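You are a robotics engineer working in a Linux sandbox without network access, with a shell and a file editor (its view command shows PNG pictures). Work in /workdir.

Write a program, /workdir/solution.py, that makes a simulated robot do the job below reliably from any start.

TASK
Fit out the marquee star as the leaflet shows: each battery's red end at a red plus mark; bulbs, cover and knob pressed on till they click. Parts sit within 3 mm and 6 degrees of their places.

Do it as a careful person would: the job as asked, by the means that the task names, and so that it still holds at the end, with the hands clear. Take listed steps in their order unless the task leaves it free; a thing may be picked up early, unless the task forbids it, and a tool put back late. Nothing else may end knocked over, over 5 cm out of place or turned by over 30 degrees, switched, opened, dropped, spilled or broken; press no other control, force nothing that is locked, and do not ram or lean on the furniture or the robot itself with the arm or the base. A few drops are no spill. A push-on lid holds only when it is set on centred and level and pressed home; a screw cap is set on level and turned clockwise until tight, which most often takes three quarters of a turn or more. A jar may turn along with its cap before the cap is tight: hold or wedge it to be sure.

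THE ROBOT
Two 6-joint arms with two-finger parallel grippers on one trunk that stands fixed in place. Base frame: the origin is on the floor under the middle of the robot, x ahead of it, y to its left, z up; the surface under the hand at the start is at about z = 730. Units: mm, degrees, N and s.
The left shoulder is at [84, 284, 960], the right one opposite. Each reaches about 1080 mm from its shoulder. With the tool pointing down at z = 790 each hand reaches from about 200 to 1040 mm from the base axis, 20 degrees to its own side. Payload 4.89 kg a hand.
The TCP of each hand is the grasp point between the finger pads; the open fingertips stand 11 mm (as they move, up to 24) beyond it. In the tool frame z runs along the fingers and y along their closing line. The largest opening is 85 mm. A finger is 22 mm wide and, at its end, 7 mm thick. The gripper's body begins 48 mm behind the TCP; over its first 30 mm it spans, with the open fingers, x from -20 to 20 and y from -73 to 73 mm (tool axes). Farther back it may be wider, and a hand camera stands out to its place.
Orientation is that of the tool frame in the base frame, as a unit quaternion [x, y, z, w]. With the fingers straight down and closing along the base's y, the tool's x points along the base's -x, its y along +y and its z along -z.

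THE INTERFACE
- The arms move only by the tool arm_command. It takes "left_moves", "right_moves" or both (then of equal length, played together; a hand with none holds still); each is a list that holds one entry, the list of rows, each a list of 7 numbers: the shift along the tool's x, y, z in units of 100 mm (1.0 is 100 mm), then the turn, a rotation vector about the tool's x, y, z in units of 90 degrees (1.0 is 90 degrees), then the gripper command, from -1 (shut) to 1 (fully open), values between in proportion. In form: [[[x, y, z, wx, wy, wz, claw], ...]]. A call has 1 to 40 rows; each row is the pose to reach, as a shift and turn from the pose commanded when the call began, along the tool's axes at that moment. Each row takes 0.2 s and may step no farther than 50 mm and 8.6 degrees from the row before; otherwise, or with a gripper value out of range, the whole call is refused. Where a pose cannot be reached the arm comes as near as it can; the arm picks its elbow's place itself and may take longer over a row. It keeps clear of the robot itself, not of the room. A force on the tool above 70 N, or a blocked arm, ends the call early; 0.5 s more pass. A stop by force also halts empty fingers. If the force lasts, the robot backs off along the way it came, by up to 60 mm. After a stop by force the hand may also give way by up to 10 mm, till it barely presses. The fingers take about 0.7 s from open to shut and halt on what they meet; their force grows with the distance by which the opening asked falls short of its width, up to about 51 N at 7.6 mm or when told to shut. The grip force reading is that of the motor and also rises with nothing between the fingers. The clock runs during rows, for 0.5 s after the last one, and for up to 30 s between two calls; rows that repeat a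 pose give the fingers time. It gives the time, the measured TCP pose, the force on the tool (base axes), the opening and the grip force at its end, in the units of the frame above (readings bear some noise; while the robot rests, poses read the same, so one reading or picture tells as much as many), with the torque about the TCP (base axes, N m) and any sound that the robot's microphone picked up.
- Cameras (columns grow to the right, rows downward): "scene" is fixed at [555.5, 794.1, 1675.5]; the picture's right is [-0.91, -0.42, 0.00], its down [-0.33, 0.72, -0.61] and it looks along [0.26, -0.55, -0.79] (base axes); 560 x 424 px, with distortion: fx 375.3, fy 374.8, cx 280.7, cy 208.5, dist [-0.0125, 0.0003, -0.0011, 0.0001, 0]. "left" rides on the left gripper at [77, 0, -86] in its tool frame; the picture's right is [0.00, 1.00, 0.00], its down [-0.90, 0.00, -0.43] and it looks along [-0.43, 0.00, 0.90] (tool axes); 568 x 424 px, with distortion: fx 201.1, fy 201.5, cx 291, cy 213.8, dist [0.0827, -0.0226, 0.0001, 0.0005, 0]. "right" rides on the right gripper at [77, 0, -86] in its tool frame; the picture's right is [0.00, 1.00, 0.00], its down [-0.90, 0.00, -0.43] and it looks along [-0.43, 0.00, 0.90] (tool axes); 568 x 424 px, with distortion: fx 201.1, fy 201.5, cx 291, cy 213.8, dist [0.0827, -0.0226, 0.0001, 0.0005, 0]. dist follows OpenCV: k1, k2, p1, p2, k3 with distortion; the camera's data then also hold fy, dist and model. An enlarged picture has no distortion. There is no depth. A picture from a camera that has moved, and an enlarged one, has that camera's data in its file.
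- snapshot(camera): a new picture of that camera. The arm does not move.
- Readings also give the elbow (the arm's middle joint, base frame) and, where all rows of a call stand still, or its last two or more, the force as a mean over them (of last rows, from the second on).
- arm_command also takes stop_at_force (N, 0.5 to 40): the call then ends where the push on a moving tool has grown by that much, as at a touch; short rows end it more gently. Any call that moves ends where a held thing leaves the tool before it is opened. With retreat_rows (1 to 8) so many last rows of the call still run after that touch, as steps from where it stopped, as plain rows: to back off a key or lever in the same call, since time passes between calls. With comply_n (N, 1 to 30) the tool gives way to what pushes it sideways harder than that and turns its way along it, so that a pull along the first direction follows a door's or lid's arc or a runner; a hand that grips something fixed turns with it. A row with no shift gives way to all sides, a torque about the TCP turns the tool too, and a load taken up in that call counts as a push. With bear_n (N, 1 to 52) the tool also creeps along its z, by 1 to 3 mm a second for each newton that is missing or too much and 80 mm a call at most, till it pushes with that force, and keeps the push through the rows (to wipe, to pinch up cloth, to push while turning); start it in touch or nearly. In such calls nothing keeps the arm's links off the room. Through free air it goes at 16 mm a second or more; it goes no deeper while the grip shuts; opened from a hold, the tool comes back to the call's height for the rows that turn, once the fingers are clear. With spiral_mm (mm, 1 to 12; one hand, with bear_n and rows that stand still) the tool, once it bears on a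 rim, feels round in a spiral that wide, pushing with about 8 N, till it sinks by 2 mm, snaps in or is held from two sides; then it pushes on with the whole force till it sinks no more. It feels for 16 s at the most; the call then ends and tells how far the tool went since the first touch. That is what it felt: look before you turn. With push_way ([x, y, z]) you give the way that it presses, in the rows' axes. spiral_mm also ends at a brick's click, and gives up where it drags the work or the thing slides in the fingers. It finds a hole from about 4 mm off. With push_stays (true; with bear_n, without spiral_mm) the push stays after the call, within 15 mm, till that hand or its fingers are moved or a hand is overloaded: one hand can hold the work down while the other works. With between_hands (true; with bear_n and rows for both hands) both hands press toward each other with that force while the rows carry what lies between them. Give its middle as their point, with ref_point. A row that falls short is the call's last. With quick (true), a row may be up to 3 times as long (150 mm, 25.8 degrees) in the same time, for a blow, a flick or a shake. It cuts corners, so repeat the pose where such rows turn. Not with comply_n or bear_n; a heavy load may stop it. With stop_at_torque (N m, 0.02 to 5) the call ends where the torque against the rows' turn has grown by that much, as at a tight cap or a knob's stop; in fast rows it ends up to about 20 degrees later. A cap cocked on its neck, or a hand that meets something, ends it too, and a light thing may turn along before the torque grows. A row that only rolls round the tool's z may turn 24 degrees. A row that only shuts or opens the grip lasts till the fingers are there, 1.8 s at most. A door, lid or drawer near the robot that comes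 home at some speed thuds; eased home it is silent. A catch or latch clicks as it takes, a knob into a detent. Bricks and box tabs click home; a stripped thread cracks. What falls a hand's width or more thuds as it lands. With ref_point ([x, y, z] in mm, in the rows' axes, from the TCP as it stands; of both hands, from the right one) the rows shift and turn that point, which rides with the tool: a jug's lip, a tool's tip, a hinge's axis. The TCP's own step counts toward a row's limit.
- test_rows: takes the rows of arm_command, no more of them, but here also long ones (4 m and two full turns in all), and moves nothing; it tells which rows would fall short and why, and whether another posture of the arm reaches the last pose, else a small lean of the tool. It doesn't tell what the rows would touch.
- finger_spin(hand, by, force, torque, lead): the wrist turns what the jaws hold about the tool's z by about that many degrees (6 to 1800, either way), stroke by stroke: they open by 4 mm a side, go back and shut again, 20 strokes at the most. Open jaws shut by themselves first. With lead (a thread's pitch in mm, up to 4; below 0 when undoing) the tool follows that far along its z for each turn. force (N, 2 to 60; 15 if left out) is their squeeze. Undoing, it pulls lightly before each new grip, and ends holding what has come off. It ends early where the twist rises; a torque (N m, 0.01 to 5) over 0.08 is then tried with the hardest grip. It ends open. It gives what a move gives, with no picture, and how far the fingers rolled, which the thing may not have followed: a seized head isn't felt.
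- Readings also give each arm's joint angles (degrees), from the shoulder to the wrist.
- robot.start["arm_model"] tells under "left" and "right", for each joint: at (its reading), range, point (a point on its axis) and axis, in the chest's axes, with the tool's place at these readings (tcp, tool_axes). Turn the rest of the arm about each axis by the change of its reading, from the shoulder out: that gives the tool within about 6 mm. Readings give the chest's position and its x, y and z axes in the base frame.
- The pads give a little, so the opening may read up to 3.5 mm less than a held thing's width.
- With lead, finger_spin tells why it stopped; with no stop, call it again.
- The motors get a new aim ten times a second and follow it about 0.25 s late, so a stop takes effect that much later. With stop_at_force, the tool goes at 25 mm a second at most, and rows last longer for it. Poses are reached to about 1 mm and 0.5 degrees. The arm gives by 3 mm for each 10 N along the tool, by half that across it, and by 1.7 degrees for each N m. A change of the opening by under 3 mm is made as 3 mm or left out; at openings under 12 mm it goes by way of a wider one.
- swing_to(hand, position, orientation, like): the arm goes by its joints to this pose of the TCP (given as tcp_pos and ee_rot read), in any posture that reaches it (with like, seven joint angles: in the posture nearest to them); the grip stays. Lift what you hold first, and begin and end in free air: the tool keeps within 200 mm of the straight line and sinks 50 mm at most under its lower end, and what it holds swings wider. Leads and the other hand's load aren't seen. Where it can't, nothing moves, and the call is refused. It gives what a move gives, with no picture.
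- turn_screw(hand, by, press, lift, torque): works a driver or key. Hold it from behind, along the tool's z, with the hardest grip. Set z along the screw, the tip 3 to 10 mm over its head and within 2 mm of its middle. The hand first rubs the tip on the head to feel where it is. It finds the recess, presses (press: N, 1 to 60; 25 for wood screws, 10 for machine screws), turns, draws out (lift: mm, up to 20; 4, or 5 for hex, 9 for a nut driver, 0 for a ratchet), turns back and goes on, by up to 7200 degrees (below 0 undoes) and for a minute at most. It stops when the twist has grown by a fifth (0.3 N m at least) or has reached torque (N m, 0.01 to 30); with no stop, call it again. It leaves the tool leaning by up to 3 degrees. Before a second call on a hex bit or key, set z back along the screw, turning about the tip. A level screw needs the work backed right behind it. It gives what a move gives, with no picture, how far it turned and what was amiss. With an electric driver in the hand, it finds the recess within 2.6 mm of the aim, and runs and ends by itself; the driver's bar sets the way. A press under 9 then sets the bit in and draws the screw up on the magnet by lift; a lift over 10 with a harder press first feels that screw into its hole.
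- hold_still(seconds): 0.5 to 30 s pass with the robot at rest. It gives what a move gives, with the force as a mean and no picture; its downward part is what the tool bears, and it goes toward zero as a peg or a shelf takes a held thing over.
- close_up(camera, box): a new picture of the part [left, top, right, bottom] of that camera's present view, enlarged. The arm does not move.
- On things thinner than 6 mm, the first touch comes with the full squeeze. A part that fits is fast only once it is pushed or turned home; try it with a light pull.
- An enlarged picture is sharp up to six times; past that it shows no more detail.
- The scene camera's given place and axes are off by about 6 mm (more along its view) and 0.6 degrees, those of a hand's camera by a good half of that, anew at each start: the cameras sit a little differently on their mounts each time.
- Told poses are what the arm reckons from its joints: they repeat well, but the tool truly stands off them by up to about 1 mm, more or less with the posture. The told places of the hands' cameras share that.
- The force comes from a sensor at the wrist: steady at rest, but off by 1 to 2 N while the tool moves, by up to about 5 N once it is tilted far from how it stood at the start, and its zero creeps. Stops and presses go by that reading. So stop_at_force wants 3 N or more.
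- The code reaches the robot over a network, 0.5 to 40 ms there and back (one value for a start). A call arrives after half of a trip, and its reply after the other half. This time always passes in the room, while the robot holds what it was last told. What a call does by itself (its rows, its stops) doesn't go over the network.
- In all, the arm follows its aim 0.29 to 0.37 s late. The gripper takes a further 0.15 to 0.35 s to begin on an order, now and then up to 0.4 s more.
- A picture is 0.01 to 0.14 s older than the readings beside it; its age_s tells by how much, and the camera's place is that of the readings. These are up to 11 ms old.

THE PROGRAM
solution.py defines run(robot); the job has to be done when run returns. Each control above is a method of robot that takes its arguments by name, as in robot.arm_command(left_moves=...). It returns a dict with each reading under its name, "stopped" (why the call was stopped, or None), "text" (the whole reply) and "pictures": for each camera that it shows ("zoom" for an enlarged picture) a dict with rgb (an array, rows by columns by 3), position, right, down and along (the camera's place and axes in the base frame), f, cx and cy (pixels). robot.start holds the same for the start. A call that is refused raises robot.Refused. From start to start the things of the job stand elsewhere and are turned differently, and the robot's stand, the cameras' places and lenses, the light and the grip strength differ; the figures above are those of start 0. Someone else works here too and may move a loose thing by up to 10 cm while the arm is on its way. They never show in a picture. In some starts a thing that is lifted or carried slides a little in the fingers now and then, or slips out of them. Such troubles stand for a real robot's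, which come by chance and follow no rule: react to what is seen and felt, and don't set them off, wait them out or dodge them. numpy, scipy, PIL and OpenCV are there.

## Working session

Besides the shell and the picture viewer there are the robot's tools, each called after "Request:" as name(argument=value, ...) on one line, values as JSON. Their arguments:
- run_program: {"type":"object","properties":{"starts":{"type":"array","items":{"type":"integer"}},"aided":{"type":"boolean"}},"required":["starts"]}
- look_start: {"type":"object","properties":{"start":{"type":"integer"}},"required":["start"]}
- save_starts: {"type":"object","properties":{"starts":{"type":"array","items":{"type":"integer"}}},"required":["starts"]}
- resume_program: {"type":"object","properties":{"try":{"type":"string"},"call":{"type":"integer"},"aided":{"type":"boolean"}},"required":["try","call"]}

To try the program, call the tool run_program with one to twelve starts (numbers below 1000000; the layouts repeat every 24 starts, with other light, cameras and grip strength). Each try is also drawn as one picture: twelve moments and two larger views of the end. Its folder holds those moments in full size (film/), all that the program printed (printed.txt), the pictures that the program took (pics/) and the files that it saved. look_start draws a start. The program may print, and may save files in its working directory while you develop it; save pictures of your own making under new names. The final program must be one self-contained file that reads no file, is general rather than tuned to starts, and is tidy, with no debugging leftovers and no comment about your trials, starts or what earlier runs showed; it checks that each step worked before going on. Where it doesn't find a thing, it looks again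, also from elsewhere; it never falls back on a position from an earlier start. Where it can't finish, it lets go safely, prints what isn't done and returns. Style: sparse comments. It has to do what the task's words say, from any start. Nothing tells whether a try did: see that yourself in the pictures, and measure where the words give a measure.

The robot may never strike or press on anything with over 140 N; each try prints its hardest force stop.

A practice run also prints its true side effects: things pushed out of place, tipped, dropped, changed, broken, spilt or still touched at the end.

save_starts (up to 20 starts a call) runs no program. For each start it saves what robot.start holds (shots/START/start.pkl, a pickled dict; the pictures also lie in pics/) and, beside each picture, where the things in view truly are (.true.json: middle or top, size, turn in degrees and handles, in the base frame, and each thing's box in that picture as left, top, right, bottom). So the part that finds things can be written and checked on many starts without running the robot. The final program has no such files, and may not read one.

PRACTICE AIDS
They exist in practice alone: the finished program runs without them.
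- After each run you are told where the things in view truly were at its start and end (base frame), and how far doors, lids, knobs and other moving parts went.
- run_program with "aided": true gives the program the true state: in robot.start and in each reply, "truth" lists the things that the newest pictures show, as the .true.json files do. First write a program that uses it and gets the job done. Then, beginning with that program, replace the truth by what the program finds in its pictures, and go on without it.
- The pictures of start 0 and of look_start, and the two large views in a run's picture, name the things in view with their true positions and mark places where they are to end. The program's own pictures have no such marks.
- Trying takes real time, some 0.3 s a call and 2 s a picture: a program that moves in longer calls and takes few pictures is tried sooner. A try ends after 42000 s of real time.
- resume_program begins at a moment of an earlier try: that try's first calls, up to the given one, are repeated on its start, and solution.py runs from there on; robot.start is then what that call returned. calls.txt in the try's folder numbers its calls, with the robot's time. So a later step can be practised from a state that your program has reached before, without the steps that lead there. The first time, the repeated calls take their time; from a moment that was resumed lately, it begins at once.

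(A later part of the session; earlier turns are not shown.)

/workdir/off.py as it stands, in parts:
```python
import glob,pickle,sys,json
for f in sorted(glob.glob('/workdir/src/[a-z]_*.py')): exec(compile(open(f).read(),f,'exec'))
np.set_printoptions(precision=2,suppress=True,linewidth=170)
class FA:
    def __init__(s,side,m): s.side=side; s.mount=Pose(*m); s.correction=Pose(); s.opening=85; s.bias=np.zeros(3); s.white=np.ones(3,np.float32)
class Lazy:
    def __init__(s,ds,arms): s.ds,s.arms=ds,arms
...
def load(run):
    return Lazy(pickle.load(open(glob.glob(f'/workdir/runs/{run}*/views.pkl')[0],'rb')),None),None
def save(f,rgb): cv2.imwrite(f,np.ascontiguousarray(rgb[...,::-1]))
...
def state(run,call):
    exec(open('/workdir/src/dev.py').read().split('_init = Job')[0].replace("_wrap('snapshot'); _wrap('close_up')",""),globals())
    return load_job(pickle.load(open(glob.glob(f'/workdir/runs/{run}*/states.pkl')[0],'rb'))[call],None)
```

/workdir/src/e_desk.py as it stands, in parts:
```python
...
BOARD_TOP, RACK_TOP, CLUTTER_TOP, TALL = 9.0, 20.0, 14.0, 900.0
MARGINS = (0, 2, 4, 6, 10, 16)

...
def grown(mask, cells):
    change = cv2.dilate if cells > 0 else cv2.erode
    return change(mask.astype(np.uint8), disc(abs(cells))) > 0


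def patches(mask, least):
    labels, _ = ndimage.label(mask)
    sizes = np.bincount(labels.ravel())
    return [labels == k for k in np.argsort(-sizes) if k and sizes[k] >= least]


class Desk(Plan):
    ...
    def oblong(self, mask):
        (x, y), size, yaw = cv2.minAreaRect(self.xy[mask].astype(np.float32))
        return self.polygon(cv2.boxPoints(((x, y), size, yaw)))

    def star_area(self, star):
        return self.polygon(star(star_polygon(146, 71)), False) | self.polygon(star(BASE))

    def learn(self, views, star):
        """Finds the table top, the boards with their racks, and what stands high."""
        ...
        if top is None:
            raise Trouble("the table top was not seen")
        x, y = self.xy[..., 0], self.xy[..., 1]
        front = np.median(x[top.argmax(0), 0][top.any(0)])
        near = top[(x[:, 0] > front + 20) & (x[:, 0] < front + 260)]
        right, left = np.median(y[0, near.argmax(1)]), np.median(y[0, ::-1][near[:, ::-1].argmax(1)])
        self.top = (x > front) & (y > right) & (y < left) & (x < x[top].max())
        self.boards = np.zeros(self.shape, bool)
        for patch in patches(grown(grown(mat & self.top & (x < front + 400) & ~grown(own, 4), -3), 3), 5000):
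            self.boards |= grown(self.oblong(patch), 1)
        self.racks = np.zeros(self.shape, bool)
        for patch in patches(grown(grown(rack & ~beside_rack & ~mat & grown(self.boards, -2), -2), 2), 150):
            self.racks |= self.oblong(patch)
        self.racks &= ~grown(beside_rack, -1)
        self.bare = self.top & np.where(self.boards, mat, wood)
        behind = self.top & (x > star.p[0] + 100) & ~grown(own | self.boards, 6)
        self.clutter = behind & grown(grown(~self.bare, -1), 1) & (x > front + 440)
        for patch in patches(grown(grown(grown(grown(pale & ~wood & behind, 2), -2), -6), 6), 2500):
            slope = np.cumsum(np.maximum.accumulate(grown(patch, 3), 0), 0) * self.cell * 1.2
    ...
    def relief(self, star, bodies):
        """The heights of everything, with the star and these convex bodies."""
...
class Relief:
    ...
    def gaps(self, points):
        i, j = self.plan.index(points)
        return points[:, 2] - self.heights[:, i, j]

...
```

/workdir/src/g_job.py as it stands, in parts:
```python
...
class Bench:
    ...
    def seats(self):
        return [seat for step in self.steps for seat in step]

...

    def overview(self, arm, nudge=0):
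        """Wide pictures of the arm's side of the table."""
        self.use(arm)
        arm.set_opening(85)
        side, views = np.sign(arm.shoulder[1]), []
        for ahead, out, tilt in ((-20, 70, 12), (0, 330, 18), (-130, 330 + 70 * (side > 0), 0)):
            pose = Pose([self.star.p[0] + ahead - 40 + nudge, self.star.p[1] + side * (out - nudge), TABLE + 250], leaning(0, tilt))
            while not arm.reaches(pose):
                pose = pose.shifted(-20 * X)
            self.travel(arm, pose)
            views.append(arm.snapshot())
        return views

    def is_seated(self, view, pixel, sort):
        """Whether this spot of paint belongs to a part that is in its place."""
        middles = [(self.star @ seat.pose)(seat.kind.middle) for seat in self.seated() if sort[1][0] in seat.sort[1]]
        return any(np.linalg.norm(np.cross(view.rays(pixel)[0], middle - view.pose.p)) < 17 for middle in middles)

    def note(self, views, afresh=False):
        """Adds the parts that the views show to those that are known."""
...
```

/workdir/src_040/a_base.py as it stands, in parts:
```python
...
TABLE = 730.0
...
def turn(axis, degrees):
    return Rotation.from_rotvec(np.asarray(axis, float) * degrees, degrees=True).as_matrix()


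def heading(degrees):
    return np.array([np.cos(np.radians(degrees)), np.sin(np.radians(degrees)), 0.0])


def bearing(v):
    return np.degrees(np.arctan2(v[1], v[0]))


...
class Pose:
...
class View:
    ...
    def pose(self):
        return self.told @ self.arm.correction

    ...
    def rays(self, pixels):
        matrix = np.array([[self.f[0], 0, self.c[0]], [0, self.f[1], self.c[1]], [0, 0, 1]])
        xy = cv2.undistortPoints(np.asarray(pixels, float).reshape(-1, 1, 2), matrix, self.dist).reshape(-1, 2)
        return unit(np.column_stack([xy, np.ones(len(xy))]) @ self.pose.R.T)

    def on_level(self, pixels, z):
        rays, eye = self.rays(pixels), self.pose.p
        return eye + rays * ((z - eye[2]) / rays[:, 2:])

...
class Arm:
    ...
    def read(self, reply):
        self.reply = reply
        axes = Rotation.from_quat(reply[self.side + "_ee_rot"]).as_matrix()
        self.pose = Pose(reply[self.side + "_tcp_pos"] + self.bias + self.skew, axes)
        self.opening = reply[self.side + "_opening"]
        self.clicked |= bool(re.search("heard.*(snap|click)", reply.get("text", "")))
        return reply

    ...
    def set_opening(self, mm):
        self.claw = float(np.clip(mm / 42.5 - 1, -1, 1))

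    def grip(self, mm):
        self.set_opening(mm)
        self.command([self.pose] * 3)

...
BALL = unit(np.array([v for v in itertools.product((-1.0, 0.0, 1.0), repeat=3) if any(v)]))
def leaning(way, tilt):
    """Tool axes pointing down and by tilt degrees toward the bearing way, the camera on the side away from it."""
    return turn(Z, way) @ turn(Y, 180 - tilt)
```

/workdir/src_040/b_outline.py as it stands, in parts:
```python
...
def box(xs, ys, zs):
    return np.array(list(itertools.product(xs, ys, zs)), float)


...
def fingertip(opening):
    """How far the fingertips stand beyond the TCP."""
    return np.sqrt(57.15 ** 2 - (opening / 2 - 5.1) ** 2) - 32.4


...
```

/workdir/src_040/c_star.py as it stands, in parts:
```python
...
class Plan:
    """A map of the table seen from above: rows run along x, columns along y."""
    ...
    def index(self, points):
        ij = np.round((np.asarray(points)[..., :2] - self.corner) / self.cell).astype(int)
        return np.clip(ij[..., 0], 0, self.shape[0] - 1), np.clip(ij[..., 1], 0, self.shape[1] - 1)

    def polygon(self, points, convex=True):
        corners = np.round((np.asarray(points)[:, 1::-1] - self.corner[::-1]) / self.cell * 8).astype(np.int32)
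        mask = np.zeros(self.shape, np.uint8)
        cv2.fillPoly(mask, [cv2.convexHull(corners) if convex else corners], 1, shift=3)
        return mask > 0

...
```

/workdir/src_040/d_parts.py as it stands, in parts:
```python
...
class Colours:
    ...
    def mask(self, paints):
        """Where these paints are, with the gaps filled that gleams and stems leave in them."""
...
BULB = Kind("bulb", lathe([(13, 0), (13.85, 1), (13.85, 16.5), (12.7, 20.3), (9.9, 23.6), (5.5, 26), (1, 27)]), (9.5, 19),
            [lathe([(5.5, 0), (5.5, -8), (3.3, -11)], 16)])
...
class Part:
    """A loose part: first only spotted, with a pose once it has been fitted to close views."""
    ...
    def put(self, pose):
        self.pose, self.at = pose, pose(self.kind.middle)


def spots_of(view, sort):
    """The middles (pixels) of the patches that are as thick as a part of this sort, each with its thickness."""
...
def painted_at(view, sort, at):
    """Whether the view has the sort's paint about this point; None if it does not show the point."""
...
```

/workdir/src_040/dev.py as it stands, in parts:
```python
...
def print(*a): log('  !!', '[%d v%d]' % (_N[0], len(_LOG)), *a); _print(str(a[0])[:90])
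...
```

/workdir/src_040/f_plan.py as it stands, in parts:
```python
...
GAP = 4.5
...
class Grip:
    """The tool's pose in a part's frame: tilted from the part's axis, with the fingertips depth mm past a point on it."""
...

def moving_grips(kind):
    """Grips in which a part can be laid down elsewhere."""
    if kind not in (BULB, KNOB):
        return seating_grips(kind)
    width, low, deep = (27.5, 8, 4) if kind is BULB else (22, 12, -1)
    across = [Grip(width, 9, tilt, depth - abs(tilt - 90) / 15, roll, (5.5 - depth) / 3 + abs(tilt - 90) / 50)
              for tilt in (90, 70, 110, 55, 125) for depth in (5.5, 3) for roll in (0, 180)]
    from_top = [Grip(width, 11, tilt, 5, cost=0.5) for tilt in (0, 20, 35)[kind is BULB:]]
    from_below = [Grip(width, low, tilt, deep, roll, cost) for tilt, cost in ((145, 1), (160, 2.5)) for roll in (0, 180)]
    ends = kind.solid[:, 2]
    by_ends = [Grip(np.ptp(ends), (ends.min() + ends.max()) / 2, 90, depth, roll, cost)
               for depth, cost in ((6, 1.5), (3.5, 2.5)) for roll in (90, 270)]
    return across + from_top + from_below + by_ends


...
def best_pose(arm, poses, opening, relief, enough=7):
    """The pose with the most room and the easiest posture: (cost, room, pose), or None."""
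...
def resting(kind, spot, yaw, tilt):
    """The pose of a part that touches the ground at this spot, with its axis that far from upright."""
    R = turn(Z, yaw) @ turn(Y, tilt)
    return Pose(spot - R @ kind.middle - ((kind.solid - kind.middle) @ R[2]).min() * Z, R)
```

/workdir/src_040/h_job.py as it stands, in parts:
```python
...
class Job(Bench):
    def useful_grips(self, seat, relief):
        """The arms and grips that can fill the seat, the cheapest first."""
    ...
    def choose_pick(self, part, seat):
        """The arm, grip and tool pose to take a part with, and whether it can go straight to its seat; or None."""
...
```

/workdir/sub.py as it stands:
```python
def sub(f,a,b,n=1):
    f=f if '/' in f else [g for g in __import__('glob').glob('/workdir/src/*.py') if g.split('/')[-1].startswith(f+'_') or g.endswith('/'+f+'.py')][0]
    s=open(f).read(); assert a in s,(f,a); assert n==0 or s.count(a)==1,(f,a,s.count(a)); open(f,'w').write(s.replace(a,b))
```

```bash
cd /workdir && cat > /tmp/k.py <<'EOF'
import sys; sys.path.insert(0,'/workdir')
from off import *
for r in sorted(glob.glob('/workdir/runs/03[349]_*')+glob.glob('/workdir/runs/041_*')):
    r=r.split('/')[-1]
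    try: st=pickle.load(open(f'/workdir/runs/{r}/states.pkl','rb')); job=state(r,sorted(st)[0])
    except Exception as e: print(r,e); continue
    d=job.desk; o=[]
    for p in sorted(patches(d.boards,100),key=lambda p:d.xy[p][:,1].mean()):
        (x,y),s,a=cv2.minAreaRect(d.xy[p].astype(np.float32))
        if a>45: s=s[::-1]; a-=90
        o.append('(%d,%d) %dx%d %.0f'%(x,y,*s,a))
    print(r,o)
EOF
./py /tmp/k.py; sed -n 129,175p runs/041_start200/log.txt | cut -c1-170
```

```text
033_start11 ['(756,-209) 237x273 -1', '(786,413) 296x274 0']
033_start12 ['(770,-152) 281x272 5', '(783,459) 290x270 0']
033_start13 ['(821,-230) 280x273 7', '(844,419) 285x276 4']
033_start14 ['(772,-262) 291x274 4', '(771,355) 289x274 -1']
033_start15 ['(766,-293) 289x274 5', '(781,360) 282x272 0']
033_start16 ['(778,-259) 280x270 0', '(782,362) 288x276 -4']
033_start17 ['(880,-210) 280x268 0', '(903,416) 285x281 5']
033_start18 ['(775,-207) 284x272 -1', '(778,411) 285x275 -0']
034_start19 ['(760,-245) 285x269 -0', '(784,360) 295x274 1']
034_start20 ['(878,-259) 280x270 0', '(879,360) 282x272 0']
034_start21 ['(817,-220) 285x275 5', '(827,401) 285x273 1']
034_start22 ['(829,-257) 278x270 0', '(818,384) 291x275 -5']
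034_start23 ['(762,-179) 280x274 3', '(784,460) 288x272 0']
034_start29 ['(758,-204) 284x278 -4', '(781,412) 282x272 0']
034_start30 ['(760,-283) 286x274 5', '(783,378) 288x276 8']
034_start34 ['(855,-201) 282x273 2', '(880,412) 284x272 0']
039_start44 ['(880,-259) 280x270 0', '(879,360) 282x272 0']
039_start48 ['(780,-209) 280x270 0', '(781,411) 282x274 0']
039_start49 ['(779,-211) 278x270 0', '(786,412) 292x276 0']
039_start50 ['(807,-207) 285x274 -3', '(843,415) 282x278 0']
039_start51 ['(767,-267) 282x274 -4', '(815,373) 285x278 -9']
039_start52 ['(770,-271) 284x273 1', '(773,372) 282x272 0']
039_start56 ['(854,-303) 282x274 -4', '(885,311) 297x274 1']
039_start57 ['(809,-229) 287x275 6', '(830,409) 285x271 -0']
041_start200 ['(854,-305) 284x274 -4', '(885,309) 300x280 1']
041_start207 ['(761,-292) 283x274 5', '(778,360) 284x272 0']
041_start210 ['(774,-205) 280x270 0', '(777,411) 285x273 1']
== outer blue bulb [call 334, view 78]
  choose_pick v80 [1049.  203.  744.] [ 0.6 -0.8  0. ] None
    [344] touch [-0.   0.2 -0.1] F[-2.6  0.2  0.1] 
    [345] bear 4 h 0.0 F[-2.5  0.1 -1.2] 
  drag v80 [-0.97  0.26  0.  ]
  choose_pick v83 [1070.  233.  744.] [ 0.64 -0.77 -0.  ] None
    [353] touch [-0.1  0.1 22.6] F[-2.9  0.3 -1.4] 
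    [355] touch [ 0.1 -0.6 -0. ] F[-3.2  0.4 -0.9] 
    [356] bear 4 h 0.0 F[-2.   0.6  4.8] 
  drag v83 [-0.26  0.97  0.  ]
  choose_pick v85 [1088.  251.  743.] [ 0.4  -0.84 -0.38] None
    [366] touch [ 0.2 -0.4 -1. ] F[-2.8  0.5 -0.4] 
    [367] bear 4 h 0.0 F[-2.8  0.5 -1.2] 
  drag v85 [-1.  0.  0.]
  choose_pick v87 [1081.  257.  744.] [ 0.49 -0.87  0.  ] ('left', False, array([ 0.5 , -0.11, -0.86]), np.float64(7.4), np.float64(0.0))
    [376] pick [-0.2  0.4 34.3] F[-2.1  0.3 -0.9] 
    [379] pick [-0.6  0.2  0.4] F[-2.2  0.3 -0.8] 
  pick v88 [-0.4  0.7 -0.2] 91.4 27.9
  choose_rest v88 [822. 224. 774.] [ 0.06  0.34 -0.94] -10.2
    [383] lay_down [ 0.6 -0.4 24.4] F[-1.2  0.4  0.3] 
  check_hold v89 [-0.4  0.1  0.   0.   0.4  0. ] 88.0 27.9
    [385] lay_down [-0.  -0.2  5.8] F[-1.6  0.8  0.3] 
    [386] lay_down [-0.3  0.2 -0.1] F[-1.1  0.7  0.6] 
  choose_pick v91 [824. 238. 753.] [0.16 0.99 0.  ] ('left', True, array([-0.13, -0.81, -0.57]), np.float64(-7.0), np.float64(6.7))
    [394] pick [ 0.7  0.2 34.5] F[-2.   0.8  0.6] 
    [397] pick [ 0.6 -0.3 -0.1] F[-2.4  1.   0.5] 
  pick v92 [0.2 0.4 0. ] 100.0 27.9
  check_hold v93 [ 0.1  0.   0.5  0.   0.5 -0. ] 100.0 27.9
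  track_star v94 [ 0.2 -0.1  0.3  0.3] 93.2 274
    [405] set_in [-0.1 -0.4  2.3] F[-2.5  0.2 -0.9] 
    [410] touch [ 0.5 -0.3  1.7] F[-2.4  1.   0.9] 
    [411] bear 24 h 0.2 F[-6.2  2.6 22.6] ['heard: snap']
== outer orange bulb [call 412, view 94]
  choose_pick v96 [885. 236. 763.] [-0.02 -0.01  1.  ] ('left', True, array([ 0.31,  0.32, -0.9 ]), np.float64(-7.3), np.float64(7.0))
    [420] pick [ 0.   0.2 -0.1] F[-2.2  0.8 -0.4] 
  pick v97 [-0.2 -0.1  0. ] 100.0 27.9
  check_hold v98 [-0.2  0.  -0.  -0.   0.3  0. ] 87.1 27.9
  track_star v99 [-0.  -0.3  0.3  0. ] 87.8 353
    [428] set_in [-0.  -0.1  2.4] F[-1.8  0.7 -0.9] 
    [433] touch [ 0.6 -0.3  0.9] F[-1.4  1.   1. ] 
    [434] bear 24 h 0.4 F[-2.9  1.6 23.8] 
    [435] bear 36 h -0.5 F[-7.8  2.9 35.6] ['heard: snap']
== outer purple bulb [call 436, view 99]
  choose_pick v101 [971. 434. 753.] [-1. -0. -0.] ('left', False, array([ 0.34, -0.2 , -0.92]), np.float64(-1.8), np.float64(7.0))
    [444] pick [ 0.4 -0.2  0.8] F[-2.3  0.6 -0.9] 
  pick v102 [-0.5  0.1 -0.1] 100.0 27.2
  choose_rest v102 [808. 233. 775.] [ 0.06  0.34 -0.94] -9.3
```

```bash
cd /workdir && grep -H "choose_pick.*None\|  drag" runs/03[3-9]_*/log.txt runs/041_*/log.txt | sed 's/runs\///; s/\/log.txt//' | cut -c1-120; grep -H "choose_pick" runs/03[3-9]_*/log.txt runs/041_*/log.txt | grep -E "float64\((-[0-9.]+|0\.[0-9]|1\.[0-9])\)\)$" | sed 's/runs\///; s/\/log.txt//; s/np.float64//g; s/array//' | cut -c1-170; cat bench.sh; sed -n 1,60p bench.py
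```

```text
033_start12:  choose_pick v103 [986. 471. 742.] [ 0.65 -0.54 -0.53] None
033_start12:  drag v103 [-0.87 -0.5   0.  ]
033_start17:  choose_pick v55 [1001. -252.  752.] [ 0.34 -0.94 -0.03] None
033_start17:  drag v55 [1. 0. 0.]
038_start127:  choose_pick v25 [710. 309. 753.] [ 0.76 -0.65  0.01] None
038_start127:  drag v25 [ 0.87 -0.5   0.  ]
038_start127:  choose_pick v27 [708. 307. 754.] [ 0.76 -0.66 -0.01] None
038_start127:  drag v27 [ 0.97 -0.26  0.  ]
039_start56:  choose_pick v81 [1050.  203.  743.] [ 0.58 -0.81  0.  ] None
039_start56:  drag v81 [-0.97  0.26  0.  ]
039_start56:  choose_pick v83 [1040.  201.  743.] [ 0.55 -0.84 -0.  ] None
039_start56:  drag v83 [-0.87  0.5   0.  ]
039_start57:  choose_pick v116 [1106.  369.  744.] [-0.53 -0.85  0.  ] None
039_start57:  drag v116 [-1.  0.  0.]
039_start57:  choose_pick v120 [1106.  371.  744.] [-0.45 -0.9   0.  ] None
039_start57:  drag v120 [-1.  0.  0.]
039_start57:  choose_pick v122 [1094.  369.  743.] [-0.3  -0.86 -0.41] None
039_start57:  drag v122 [-1.  0.  0.]
039_start57:  choose_pick v124 [1088.  371.  743.] [-0.09 -0.81 -0.59] None
039_start57:  drag v124 [-1.  0.  0.]
041_start200:  choose_pick v80 [1049.  203.  744.] [ 0.6 -0.8  0. ] None
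041_start200:  drag v80 [-0.97  0.26  0.  ]
041_start200:  choose_pick v83 [1070.  233.  744.] [ 0.64 -0.77 -0.  ] None
041_start200:  drag v83 [-0.26  0.97  0.  ]
041_start200:  choose_pick v85 [1088.  251.  743.] [ 0.4  -0.84 -0.38] None
041_start200:  drag v85 [-1.  0.  0.]
033_start15:  choose_pick v89 [991. 503. 744.] [-0.34  0.94  0.01] ('left', False, ([ 0.55,  0.21, -0.81]), (5.0), (1.0))
034_start19:  choose_pick v92 [941. 420. 750.] [-0.67  0.01  0.74] ('left', True, ([ 0.13,  0.12, -0.98]), (1.0), (0.6))
034_start20:  choose_pick v37 [1001.  288.  752.] [-0.51 -0.86 -0.01] ('left', False, ([ 0.51, -0.29, -0.81]), (4.0), (1.0))
034_start20:  choose_pick v117 [1050. -350.  743.] [ 0.06  0.89 -0.45] ('right', False, ([ 0.34,  0.16, -0.93]), (6.6), (0.8))
034_start20:  choose_pick v188 [760.  85. 759.] [-0.    1.   -0.01] ('left', True, ([ 0.21, -0.01, -0.98]), (-0.2), (1.0))
034_start29:  choose_pick v134 [759. 219. 736.] [-0.03 -0.02  1.  ] ('left', True, ([-0.36, -0.16, -0.92]), (1.0), (0.1))
034_start30:  choose_pick v103 [1011.  462.  743.] [-0.48 -0.88  0.01] ('left', False, ([ 0.33,  0.19, -0.92]), (4.5), (1.0))
038_start109:  choose_pick v45 [778. 487. 753.] [ 0.15  0.99 -0.  ] ('left', False, ([-0., -0., -1.]), (4.0), (1.0))
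038_start127:  choose_pick v29 [714. 305. 752.] [ 0.59 -0.71 -0.37] ('left', False, ([-0.66,  0.53, -0.53]), (5.7), (1.0))
038_start139:  choose_pick v57 [940. 422. 749.] [-0.73 -0.03  0.68] ('left', False, ([-0.08, -0.34, -0.94]), (5.7), (1.6))
038_start20:  choose_pick v37 [1001.  288.  753.] [-0.51 -0.86 -0.01] ('left', False, ([ 0.51, -0.29, -0.81]), (4.0), (1.0))
038_start20:  choose_pick v104 [1050. -350.  743.] [ 0.06  0.89 -0.44] ('right', False, ([ 0.34,  0.16, -0.93]), (6.3), (1.0))
038_start44:  choose_pick v51 [1002.  288.  753.] [-0.51 -0.86 -0.01] ('left', False, ([ 0.35, -0.2 , -0.91]), (4.0), (1.0))
039_start44:  choose_pick v47 [1002.  288.  752.] [-0.51 -0.86 -0.  ] ('left', False, ([ 0.35, -0.21, -0.91]), (4.0), (1.0))
039_start44:  choose_pick v106 [1051. -350.  743.] [ 0.06  0.9  -0.44] ('right', False, ([ 0.34,  0.16, -0.92]), (9.3), (-1.8))
039_start48:  choose_pick v86 [881. 223. 744.] [-0.88  0.48 -0.  ] ('left', False, ([-0.2 , -0.36, -0.91]), (5.2), (1.0))
039_start52:  choose_pick v53 [813. 410. 753.] [-0.6 -0.8 -0. ] ('left', False, ([-0.21, -0.27, -0.94]), (2.8), (1.0))
039_start52:  choose_pick v144 [681. 221. 737.] [0.01 0.02 1.  ] ('left', True, ([ 0.04,  0.4 , -0.91]), (-0.9), (1.3))
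039_start56:  choose_pick v86 [1066.  219.  744.] [ 0.52 -0.86 -0.  ] ('left', False, ([ 0.44, -0.4 , -0.8 ]), (7.5), (-0.7))
039_start57:  choose_pick v158 [672. 289. 737.] [-0.01  0.01  1.  ] ('left', True, ([ 0.42, -0.09, -0.9 ]), (-0.7), (1.2))
041_start200:  choose_pick v87 [1081.  257.  744.] [ 0.49 -0.87  0.  ] ('left', False, ([ 0.5 , -0.11, -0.86]), (7.4), (0.0))
041_start207:  choose_pick v101 [989. 503. 743.] [-0.34  0.94 -0.  ] ('left', False, ([ 0.55,  0.2 , -0.81]), (6.0), (0.0))
041_start207:  choose_pick v127 [626. 297. 737.] [-0.01  0.02  1.  ] ('left', True, ([ 0.44, -0.02, -0.9 ]), (1.1), (-0.5))
./py bench.py 024_start1 024_start2 024_start3 024_start5 019_start0 > /tmp/b1.txt 2>&1 &
./py bench.py 024_start6 024_start7 024_start9 024_start10 019_start4 019_start8 > /tmp/b2.txt 2>&1; wait
cat /tmp/b1.txt /tmp/b2.txt | python3 -c "
import sys,re,numpy as np
A=[];B=[];T=[]
for l in sys.stdin:
    m=re.search(r'ang ([\d.]+) yaw ([-\d.]+).* ([\d.]+)s',l)
    if not m or float(m[1])>3 or abs(float(m[2]))>3: print(l.strip())
    if m: A.append(float(m[1])); B.append(abs(float(m[2]))); T.append(float(m[3]))
print(len(A),np.percentile(A,[50,75,90,95]),np.percentile(B,[50,75,90,95]),np.mean(T))"
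from off import *
import time,os
def truth(s):
    f=glob.glob(f'/workdir/shots/{s%24}/**/*scene*.true.json',recursive=True)[0]
    return json.load(open(f))['things']
def cases(runs):
    for run in runs:
        s=int(run.split('start')[1]); vs,_=load(run); T=truth(s)
        for i in range(len(vs)-1):
            a,b=vs.ds[i],vs.ds[i+1]
            if a['tag']==b['tag']=='inspect' and b['call']-a['call']>1 and (i+2==len(vs) or vs.ds[i+2]['tag']!='inspect'):
                yield run,i,vs[i:i+2],T
if __name__=='__main__':
  for run,i,views,T in cases(sys.argv[1:]):
    for part in parts_in(views):
        if part.kind is not BULB: continue
        if not all(v.shows(v.project(part.at+17*BALL)).all() for v in views): continue
        t=min((t for t in T if t['name']=='marquee bulb'),key=lambda t:np.linalg.norm(np.array(t['centre'])-part.at))
        if np.linalg.norm(np.array(t['centre'])-part.at)>9: continue
        t0=time.time(); pose=measure(views,part.sort,part.at); dt=time.time()-t0
        ax=turn(Z,t['yaw']-90)@turn(Y,t['tilt'])@Z
        if pose is None: print(run,i,part.paints,'NONE',t['centre'],t['tilt']); continue
        print(run,i,part.paints[0],t['centre'],t['tilt'],'ang %.1f'%abs(angle(pose.z,Z)-t['tilt']),'yaw %.1f'%(wrap(bearing(pose.z)-t['yaw']-90,180) if t['tilt']==90 else 0),'d',np.round(pose([0,0,8])-t['centre'],1),'%.1fs'%dt,flush=True)
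```

```bash
cd /workdir && cat > /tmp/e.py <<'EOF'
from sub import sub
sub('e', '''    def oblong(self, mask):
        (x, y), size, yaw = cv2.minAreaRect(self.xy[mask].astype(np.float32))
        return self.polygon(cv2.boxPoints(((x, y), size, yaw)))
''', '''    def oblong(self, mask, stray=0.0):
        """The smallest rectangle round a patch, of which this share may stick out on each side."""
        points = self.xy[mask]
        yaw = cv2.minAreaRect(points.astype(np.float32))[2]
        frames = [turn(Z, yaw + more)[:2, :2] for more in np.arange(-4, 4.1, 0.5)]
        frame, ends = min(((R, np.quantile(points @ R, (stray, 1 - stray), axis=0)) for R in frames),
                          key=lambda fit: np.ptp(fit[1], axis=0).prod())
        ends = ends.mean(0) + (ends - ends.mean(0)) / (1 - 2 * stray)
        return self.polygon(np.array(list(itertools.product(*ends.T))) @ frame.T)
''')
sub('e', '''grown(self.oblong(patch), 1)''', '''grown(self.oblong(ndimage.binary_fill_holes(patch), 0.02), 1)''')
sub('e', '''    def ground(self, point):
''', '''    def on_brink(self, point):
        """Whether the point lies about over a board's edge."""
        around = self.boards[self.index(point + 9 * BALL)]
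        return bool(around.any() and not around.all())

    def ground(self, point):
''')
sub('g', '''            spots = [(view.on_level(uv, TABLE + 21)[0], -view.rays(uv)[0, 2], thickness)
                     for view in views for uv, thickness in spots_of(view, sort)
                     if self.desk.top[self.desk.index(view.on_level(uv, TABLE + 2)[0])] and not self.is_seated(view, uv, sort)]
            for at, steep, thickness in sorted(spots, key=lambda spot: -spot[1]):
                known = [(p.at, 30 / steep) for p in self.parts if p.sort == sort]
                known += [(p.at, 25) for p in self.decoys if p.sort == sort]
                votes = [painted_at(view, sort, at) for view in views]
                if all(np.hypot(*(at - p)[:2]) > r for p, r in known) and votes.count(True) >= votes.count(False):
                    doubt = 3 * self.desk.clutter[self.desk.index(at)] + 4 * (steep < 0.65)
''', '''            spots = [(view.on_level(uv, TABLE + 21)[0], view.rays(uv)[0], thickness)
                     for view in views for uv, thickness in spots_of(view, sort) if not self.is_seated(view, uv, sort)]
            for at, ray, thickness in sorted(spots, key=lambda spot: spot[1][2]):
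                steep = -ray[2]
                on_top, before_top = (self.desk.top[self.desk.index(at + lower / steep * ray)] for lower in (4, 19))
                known = [(p.at, 30 / steep) for p in self.parts if p.sort == sort]
                known += [(p.at, 25) for p in self.decoys if p.sort == sort]
                if not on_top or any(np.hypot(*(at - p)[:2]) < r for p, r in known):
                    continue
                votes = [painted_at(view, sort, at) for view in views]
                if votes.count(True) >= votes.count(False):
                    doubt = 3 * self.desk.clutter[self.desk.index(at)] + 4 * (steep < 0.65) + 2 * (not before_top)
''')
EOF
PYTHONPATH=. python3 /tmp/e.py; cat > notes_eval.py <<'EOF'
from off import *
import time
def truth(s):
    f=glob.glob(f'/workdir/shots/{100+(s-100)%24}/**/*.true.json',recursive=True)
    T={}
    for g in f:
        for t in json.load(open(g))['things']: T[(t['name'],tuple(t['centre']))]=t
    return list(T.values())
for r in sorted(sum((glob.glob(f'/workdir/runs/{a}*') for a in sys.argv[1:]),[])):
    r=r.split('/')[-1]; st=pickle.load(open(f'/workdir/runs/{r}/states.pkl','rb')); job=state(r,sorted(st)[0]); vs,_=load(r)
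    wide=[vs[i] for i in range(25) if vs.ds[i]['tag']=='overview'][:6]
    old=len(job.parts); job.parts=[]; job.desk=Desk(); job.desk.learn(wide,job.star); job.note(wide); d=job.desk; o=[]
    for p in sorted(patches(d.boards,100),key=lambda p:d.xy[p][:,1].mean()):
        (x,y),s,a=cv2.minAreaRect(d.xy[p].astype(np.float32))
        if a>45: s=s[::-1]; a-=90
        o.append('(%d,%d) %dx%d %.0f'%(x,y,*s,a))
    T=[t for t in truth(int(r.split('start')[1])) if t['name']=='marquee bulb']
    B=[p for p in job.parts if p.kind is BULB]
    dist=lambda p,t: np.hypot(*(p.at-t['centre'])[:2])
    print(r[:13],*o,old,len(job.parts),'missed',[np.round(t['centre']).tolist() for t in T if min(dist(p,t) for p in B)>30],'decoys',[(p.paints[0][:3],*p.at[:2].round().astype(int).tolist(),round(float(p.rating))) for p in B if min(dist(p,t) for t in T)>30 and p.at[0]>job.star.p[0]-50],'brink',sum(d.on_brink(p.at) for p in B),flush=True)
EOF
(./py notes_eval.py 033 041 > /tmp/b1.txt 2>&1 & ./py notes_eval.py 034 039 > /tmp/b2.txt 2>&1; wait); cat /tmp/b1.txt /tmp/b2.txt
```

```text
033_start11 (745,-208) 210x268 0 (781,411) 281x271 1 19 20 missed [] decoys [('ora', 1056, -130, -4), ('pur', 1129, 146, -10)] brink 0
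033_start12 (766,-150) 273x269 3 (779,459) 282x274 0 18 20 missed [] decoys [('ora', 1054, -81, -4), ('pur', 1128, 189, -10)] brink 2
033_start13 (818,-228) 275x273 9 (843,417) 282x274 2 19 19 missed [] decoys [('ora', 1108, -131, -4), ('pur', 1178, 146, -9)] brink 0
033_start14 (770,-264) 282x270 2 (770,358) 282x266 -5 20 20 missed [] decoys [('ora', 1056, -181, -4), ('pur', 1127, 90, -9)] brink 0
033_start15 (764,-293) 279x271 7 (780,360) 286x274 -2 19 19 missed [] decoys [('ora', 1059, -182, -4), ('pur', 1133, 95, -10)] brink 2
033_start16 (778,-259) 280x270 0 (784,362) 280x272 0 19 20 missed [] decoys [('ora', 1054, -180, -4), ('pur', 1129, 94, -9)] brink 2
033_start17 (878,-210) 283x272 -1 (900,414) 279x276 4 19 20 missed [] decoys [('ora', 1159, -132, -4), ('pur', 1233, 145, -8)] brink 1
033_start18 (773,-206) 278x272 -1 (779,410) 282x272 0 18 20 missed [] decoys [('ora', 1055, -131, -4), ('pur', 1129, 144, -5)] brink 1
041_start200 (855,-304) 281x272 -5 (880,309) 285x275 -0 19 20 missed [] decoys [('ora', 1157, -231, -4), ('pur', 1230, 44, -9)] brink 0
041_start207 (761,-292) 275x269 7 (778,359) 284x273 -2 19 20 missed [] decoys [('ora', 1055, -180, -4), ('pur', 1129, 95, -6)] brink 2
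041_start210 (772,-206) 276x272 0 (777,411) 281x272 -2 19 22 missed [] decoys [('ora', 1056, -129, -4), ('pur', 1129, 146, -5)] brink 1
034_start19 (758,-245) 280x270 0 (782,361) 286x276 2 19 19 missed [] decoys [('ora', 1056, -181, -4), ('pur', 1129, 97, -8)] brink 2
034_start20 (876,-257) 283x270 -2 (879,360) 284x276 2 19 19 missed [] decoys [('ora', 1155, -180, -4), ('pur', 1230, 95, -7)] brink 0
034_start21 (816,-220) 284x273 6 (827,402) 282x272 0 20 21 missed [] decoys [('ora', 1107, -131, -4), ('pur', 1180, 144, -6)] brink 1
034_start22 (823,-257) 272x272 -3 (817,385) 286x275 -7 20 20 missed [] decoys [('ora', 1107, -178, -4), ('pur', 1180, 98, -10)] brink 1
034_start23 (762,-178) 278x269 5 (782,461) 279x272 3 19 20 missed [] decoys [('ora', 1057, -81, -4), ('pur', 1132, 197, -9)] brink 3
034_start29 (757,-204) 279x273 -6 (769,411) 268x276 -4 19 20 missed [] decoys [('ora', 1059, -130, -4), ('pur', 1133, 146, -6)] brink 3
034_start30 (759,-283) 279x271 6 (783,379) 281x272 10 19 20 missed [] decoys [('ora', 1057, -181, -4), ('pur', 1131, 92, -6)] brink 2
034_start34 (856,-202) 280x268 0 (875,412) 270x281 4 19 20 missed [] decoys [('ora', 1156, -129, -4), ('pur', 1230, 148, -8)] brink 1
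039_start44 (878,-257) 283x270 -2 (879,361) 285x276 2 19 20 missed [] decoys [('ora', 1157, -179, -4), ('pur', 1229, 96, -9)] brink 0
039_start48 (779,-209) 278x270 0 (782,410) 281x274 3 22 22 missed [] decoys [('ora', 1060, -131, -4), ('pur', 1132, 144, -9)] brink 1
039_start49 (764,-211) 254x274 4 (782,410) 281x274 2 19 20 missed [] decoys [('ora', 1056, -132, -4), ('pur', 1132, 144, -9)] brink 2
039_start50 (805,-206) 281x272 -1 (843,413) 278x274 0 20 20 missed [] decoys [('ora', 1109, -133, -4), ('pur', 1180, 142, -9)] brink 1
039_start51 (766,-266) 280x272 -3 (815,374) 281x272 -7 20 21 missed [] decoys [('ora', 1054, -181, -4), ('pur', 1129, 94, -10)] brink 1
039_start52 (767,-272) 280x270 3 (774,372) 281x270 2 19 20 missed [] decoys [('ora', 1057, -180, -4), ('pur', 1129, 95, -6)] brink 1
039_start56 (854,-303) 281x271 -1 (878,310) 285x273 -0 20 21 missed [] decoys [('ora', 1156, -229, -4), ('pur', 1231, 47, -10)] brink 1
039_start57 (807,-229) 282x268 4 (831,409) 284x273 -2 19 21 missed [] decoys [('ora', 1107, -131, -4), ('pur', 1181, 145, -7)] brink 1
```

```bash
cd /workdir && cat > /tmp/e.py <<'EOF'
from sub import sub
s=open('src/e_desk.py').read()
a=s.index('    def oblong(self'); b=s.index('    def star_area')
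s=s[:a]+'''    def oblong(self, mask):
        (x, y), size, yaw = cv2.minAreaRect(self.xy[mask].astype(np.float32))
        return self.polygon(cv2.boxPoints(((x, y), size, yaw)))

    def board_over(self, mask):
        """The area of a board that is laid so as to cover the most of the mask."""
        stencil, fits = Plan((-200, 201), (-200, 201), self.cell), []
        for yaw in range(-20, 21):
            kernel = stencil.polygon(BOARD @ turn(Z, yaw).T).astype(np.float32)
            _, score, _, (j, i) = cv2.minMaxLoc(cv2.filter2D(mask.astype(np.float32), -1, kernel, borderType=cv2.BORDER_CONSTANT))
            fits.append((score, i, j, yaw))
        _, i, j, yaw = max(fits)
        return self.polygon(Pose([*self.xy[i, j], 0], turn(Z, yaw))(BOARD))

'''+s[b:]
open('src/e_desk.py','w').write(s)
sub('e', '''        for patch in patches(grown(grown(mat & self.top & (x < front + 400) & ~grown(own, 4), -3), 3), 5000):
            self.boards |= grown(self.oblong(ndimage.binary_fill_holes(patch), 0.02), 1)
''', '''        matted = grown(grown(mat & self.top & (x < front + 400) & ~grown(own, 4), -3), 3)
        for patch in patches(matted, 5000):
            self.boards |= grown(self.board_over(matted & grown(patch, 30)), 1)
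''')
sub('e', '''MARGINS = (0''', '''BOARD = box((-138, 138), (-133, 133), (0,))
MARGINS = (0''')
EOF
PYTHONPATH=. python3 /tmp/e.py; (./py notes_eval.py 033 041 > /tmp/b1.txt 2>&1 & ./py notes_eval.py 034 039 > /tmp/b2.txt 2>&1; wait); cat /tmp/b1.txt /tmp/b2.txt | sed 's/decoys.*brink/brink/'; grep -ho '"name": "[a-z ]*board"[^}]*' shots/*/pics/*.true.json shots/*/*.true.json 2>/dev/null | head -3
```

```text
033_start11 (776,-209) 280x270 0 (780,411) 280x270 0 19 20 missed [] brink 1
033_start12 (769,-152) 284x271 6 (778,459) 280x270 0 18 20 missed [] brink 1
033_start13 (822,-230) 282x273 7 (842,416) 282x272 4 19 19 missed [] brink 0
033_start14 (768,-263) 282x272 4 (769,355) 282x271 -1 20 20 missed [] brink 1
033_start15 (764,-293) 282x270 5 (780,359) 280x270 0 19 19 missed [] brink 2
033_start16 (778,-259) 280x270 0 (782,362) 282x272 -4 19 20 missed [] brink 1
033_start17 (880,-211) 280x270 0 (903,413) 284x271 6 19 20 missed [] brink 0
033_start18 (776,-205) 280x270 0 (778,411) 280x270 0 18 20 missed [] brink 1
041_start200 (854,-304) 280x272 -3 (880,311) 280x270 0 19 20 missed [] brink 0
041_start207 (762,-291) 284x271 6 (778,361) 280x270 0 19 20 missed [] brink 2
041_start210 (774,-205) 280x270 0 (778,411) 280x270 0 19 22 missed [] brink 1
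034_start19 (758,-245) 280x270 0 (780,361) 280x270 0 19 19 missed [] brink 1
034_start20 (878,-259) 280x270 0 (878,361) 280x270 0 19 19 missed [] brink 0
034_start21 (816,-221) 282x270 5 (828,401) 280x270 0 20 21 missed [] brink 1
034_start22 (830,-257) 280x270 0 (815,384) 284x271 -6 20 20 missed [] brink 0
034_start23 (762,-180) 280x272 3 (780,459) 280x270 0 19 20 missed [] brink 1
034_start29 (758,-205) 282x272 -4 (780,411) 280x270 0 19 20 missed [] brink 2
034_start30 (760,-281) 284x271 6 (782,378) 282x272 8 19 20 missed [] brink 2
034_start34 (856,-202) 282x271 1 (880,411) 280x270 0 19 20 missed [] brink 0
039_start44 (880,-259) 280x270 0 (878,361) 280x270 0 19 20 missed [] brink 0
039_start48 (780,-209) 280x270 0 (780,409) 280x270 0 22 22 missed [] brink 1
039_start49 (780,-211) 280x270 0 (780,409) 280x270 0 19 20 missed [] brink 0
039_start50 (806,-206) 283x272 -2 (842,413) 280x270 0 20 20 missed [] brink 0
039_start51 (766,-267) 282x272 -4 (814,372) 283x272 -9 20 21 missed [] brink 1
039_start52 (770,-272) 282x271 1 (774,371) 280x270 0 19 20 missed [] brink 1
039_start56 (854,-303) 282x272 -4 (878,311) 280x270 0 20 21 missed [] brink 0
039_start57 (808,-230) 284x271 6 (830,409) 280x270 0 19 21 missed [] brink 2
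```

```bash
cd /workdir && cat > /tmp/e.py <<'EOF'
from sub import sub
sub('f', '''    def __init__(self, width, height, tilt, depth, roll=0, cost=0.0, spin=0):
        R = leaning(spin, tilt) @ turn(Z, roll)
        self.tool = Pose(height * Z - (fingertip(width) - depth) * R[:, 2], R)
        self.width, self.cost = width, cost
''', '''    def __init__(self, width, height, tilt, depth, roll=0, cost=0.0, spin=0, askew=0):
        R = leaning(spin, tilt) @ turn(Z, roll + askew)
        self.tool = Pose(height * Z - (fingertip(width) - depth) * R[:, 2], R)
        self.width, self.cost = width, cost + abs(askew) / 6
        self.opening = min(85, width + 2 * GAP + abs(askew) / 6)
''')
sub('f', '''    across = [Grip(width, 9, tilt, depth - abs(tilt - 90) / 15, roll, (5.5 - depth) / 3 + abs(tilt - 90) / 50)
              for tilt in (90, 70, 110, 55, 125) for depth in (5.5, 3) for roll in (0, 180)]
''', '''    across = [Grip(width, 9, tilt, depth - abs(tilt - 90) / 15, roll, (5.5 - depth) / 3 + abs(tilt - 90) / 50)
              for tilt in (90, 70, 110, 55, 125) for depth in (5.5, 3) for roll in (0, 180)]
    askew = [Grip(width, 9, tilt, 4, roll, 1, askew=by) for tilt in (90, 70, 110) for roll in (0, 180) for by in (-25, -13, 13, 25)]
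''')
sub('f', '''    return across + from_top + from_below + by_ends
''', '''    return across + from_top + from_below + by_ends + askew
''')
sub('f', '''    return best_pose(arm, poses, min(85, grip.width + 2 * GAP), relief)
''', '''    return best_pose(arm, poses, grip.opening, relief)
''')
sub('h', '''        arm.set_opening(grip.width + 2 * GAP)
''', '''        arm.set_opening(grip.opening)
''')
sub('h', '''            arm.grip(grip.width + 2 * GAP)
''', '''            arm.grip(grip.opening)
''')
sub('h', '''[rest @ grip.tool], grip.width + 2 * GAP, relief)''', '''[rest @ grip.tool], grip.opening, relief)''')
EOF
PYTHONPATH=. python3 /tmp/e.py; cat > mc.py <<'EOF'
from off import *
import time
r=sys.argv[1]; st=pickle.load(open(f'/workdir/runs/{r}/states.pkl','rb')); job=state(r,sorted(st)[0]); vs,_=load(r)
wide=[vs[i] for i in range(25) if vs.ds[i]['tag']=='overview'][:6]
job.desk=Desk(); job.desk.learn(wide,job.star); d=job.desk; job.parts=[]
rel=job.relief(); rng=np.random.default_rng(int(sys.argv[2])); seat=job.seats[2]
job.useful_grips=lambda s,r,u=job.useful_grips(seat,rel): u
job.relief=lambda without=None: rel
mg=moving_grips; N=0; bad=[[],[]]
while N<int(sys.argv[3]):
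    xy=np.array([rng.uniform(job.star.p[0]+40,job.star.p[0]+230),rng.uniform(-450,600)])
    if not d.top[d.index(xy)]: continue
    p=Part((BULB,('blue',)),[0,0,0]); p.put(resting(BULB,np.append(xy,d.ground(xy)),rng.uniform(0,360),90))
    S=p.pose(BULB.solid)
    if rel.gaps(S)[0].min()<-2.5 or d.clutter[d.index(S)].any(): continue
    N+=1; res=[]
    for k in (0,1):
        globals()['moving_grips']=mg if k else lambda kind:[g for g in mg(kind) if g.opening==g.width+9]
        c=job.choose_pick(p,seat); res.append(c)
        if c is None: bad[k].append((*p.at[:2].round().astype(int).tolist(),int(bearing(p.pose.z))))
        if c is not None: break
print(r,N,len(bad[0]),len(bad[1]),bad[1])
EOF
(./py mc.py 041_start200 1 250 > /tmp/b1.txt 2>&1 & ./py mc.py 039_start57 2 250 > /tmp/b2.txt 2>&1; wait); cat /tmp/b1.txt /tmp/b2.txt; nproc
```

```text
041_start200 250 66 66 [(1132, -123, 152), (1109, -20, -162), (1005, 59, -6), (1136, 92, 41), (1105, 562, 54), (998, 357, 76), (983, -56, 114), (1083, -262, 142), (1106, -91, -164), (1090, -67, 161), (1101, -140, -83), (1083, 98, 111), (1094, 15, 75), (1124, -432, 109), (1142, -175, -54), (1133, -288, -176), (1132, -83, -88), (1075, 164, 23), (1139, -447, 131), (1100, -158, -31), (1044, -55, -135), (1072, -50, -116), (1138, -243, 171), (1117, -398, -114), (1105, -165, -134), (1123, -347, 135), (1119, -232, -157), (1088, -114, -110), (1117, -305, 152), (1135, 592, 15), (1110, 94, 46), (1101, -72, -164), (1064, 77, 13), (1129, -280, -64), (1099, -194, 106), (1134, -70, 104), (1105, -151, 82), (1133, -362, 113), (1092, -62, 107), (1039, 273, -49), (1104, -101, 122), (1108, -201, -71), (1104, 36, 95), (1135, -33, 75), (1111, -440, 170), (1091, -92, 14), (1127, -14, 12), (1115, -61, -104), (1114, -291, 72), (1075, -171, 69), (1082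, -94, -26), (1115, -129, 14), (1098, -198, 119), (1116, -23, 53), (1133, -245, 113), (1100, -325, 77), (1040, 55, 116), (1079, -129, -133), (1095, -74, -87), (1130, -430, -48), (1055, 37, 167), (1114, -119, 74), (1095, 33, -158), (1126, -78, 150), (1108, 24, -61), (1090, 95, 66)]
039_start57 250 11 11 [(1028, -22, 70), (1069, 18, 114), (1033, -24, -9), (1039, 30, 99), (1048, -17, -79), (1019, 27, 101), (1057, -31, -171), (1033, -408, 5), (1058, -23, -173), (1059, 91, 170), (1047, 42, -67)]
2
```

```bash
cd /workdir && sed -i "s/globals()\['moving_grips'\]=/sys.modules['off'].moving_grips=/" mc.py && cat >> mc.py <<'EOF'
im=np.clip((rel.heights[0]-730)*6+60*d.top,0,255).astype(np.uint8); im=np.dstack([im]*3)
im=cv2.resize(im,None,fx=2,fy=2,interpolation=cv2.INTER_NEAREST)
for k,col in ((0,(0,255,0)),(1,(255,0,0))):
    for x,y,a in bad[k]:
        i,j=d.index((x,y)); h=heading(a)*12
        cv2.circle(im,(2*j,2*i),10,col,1); cv2.line(im,(2*j,2*i),(int(2*j+h[1]),int(2*i+h[0])),col,1)
save(f'/tmp/m{sys.argv[2]}.png',im[650:1100,380:1600][::-1,::-1])
EOF
(./py mc.py 041_start200 1 250 > /tmp/b1.txt 2>&1 & ./py mc.py 039_start57 2 250 > /tmp/b2.txt 2>&1; wait); cat /tmp/b1.txt /tmp/b2.txt | cut -c1-60; python3 -c "
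import cv2,numpy as np
cv2.imwrite('/tmp/a.png',np.vstack([cv2.imread('/tmp/m1.png'),cv2.imread('/tmp/m2.png')]))"
```

```text
041_start200 250 69 66 [(1132, -123, 152), (1109, -20, -162)
039_start57 250 13 11 [(1028, -22, 70), (1069, 18, 114), (10
```

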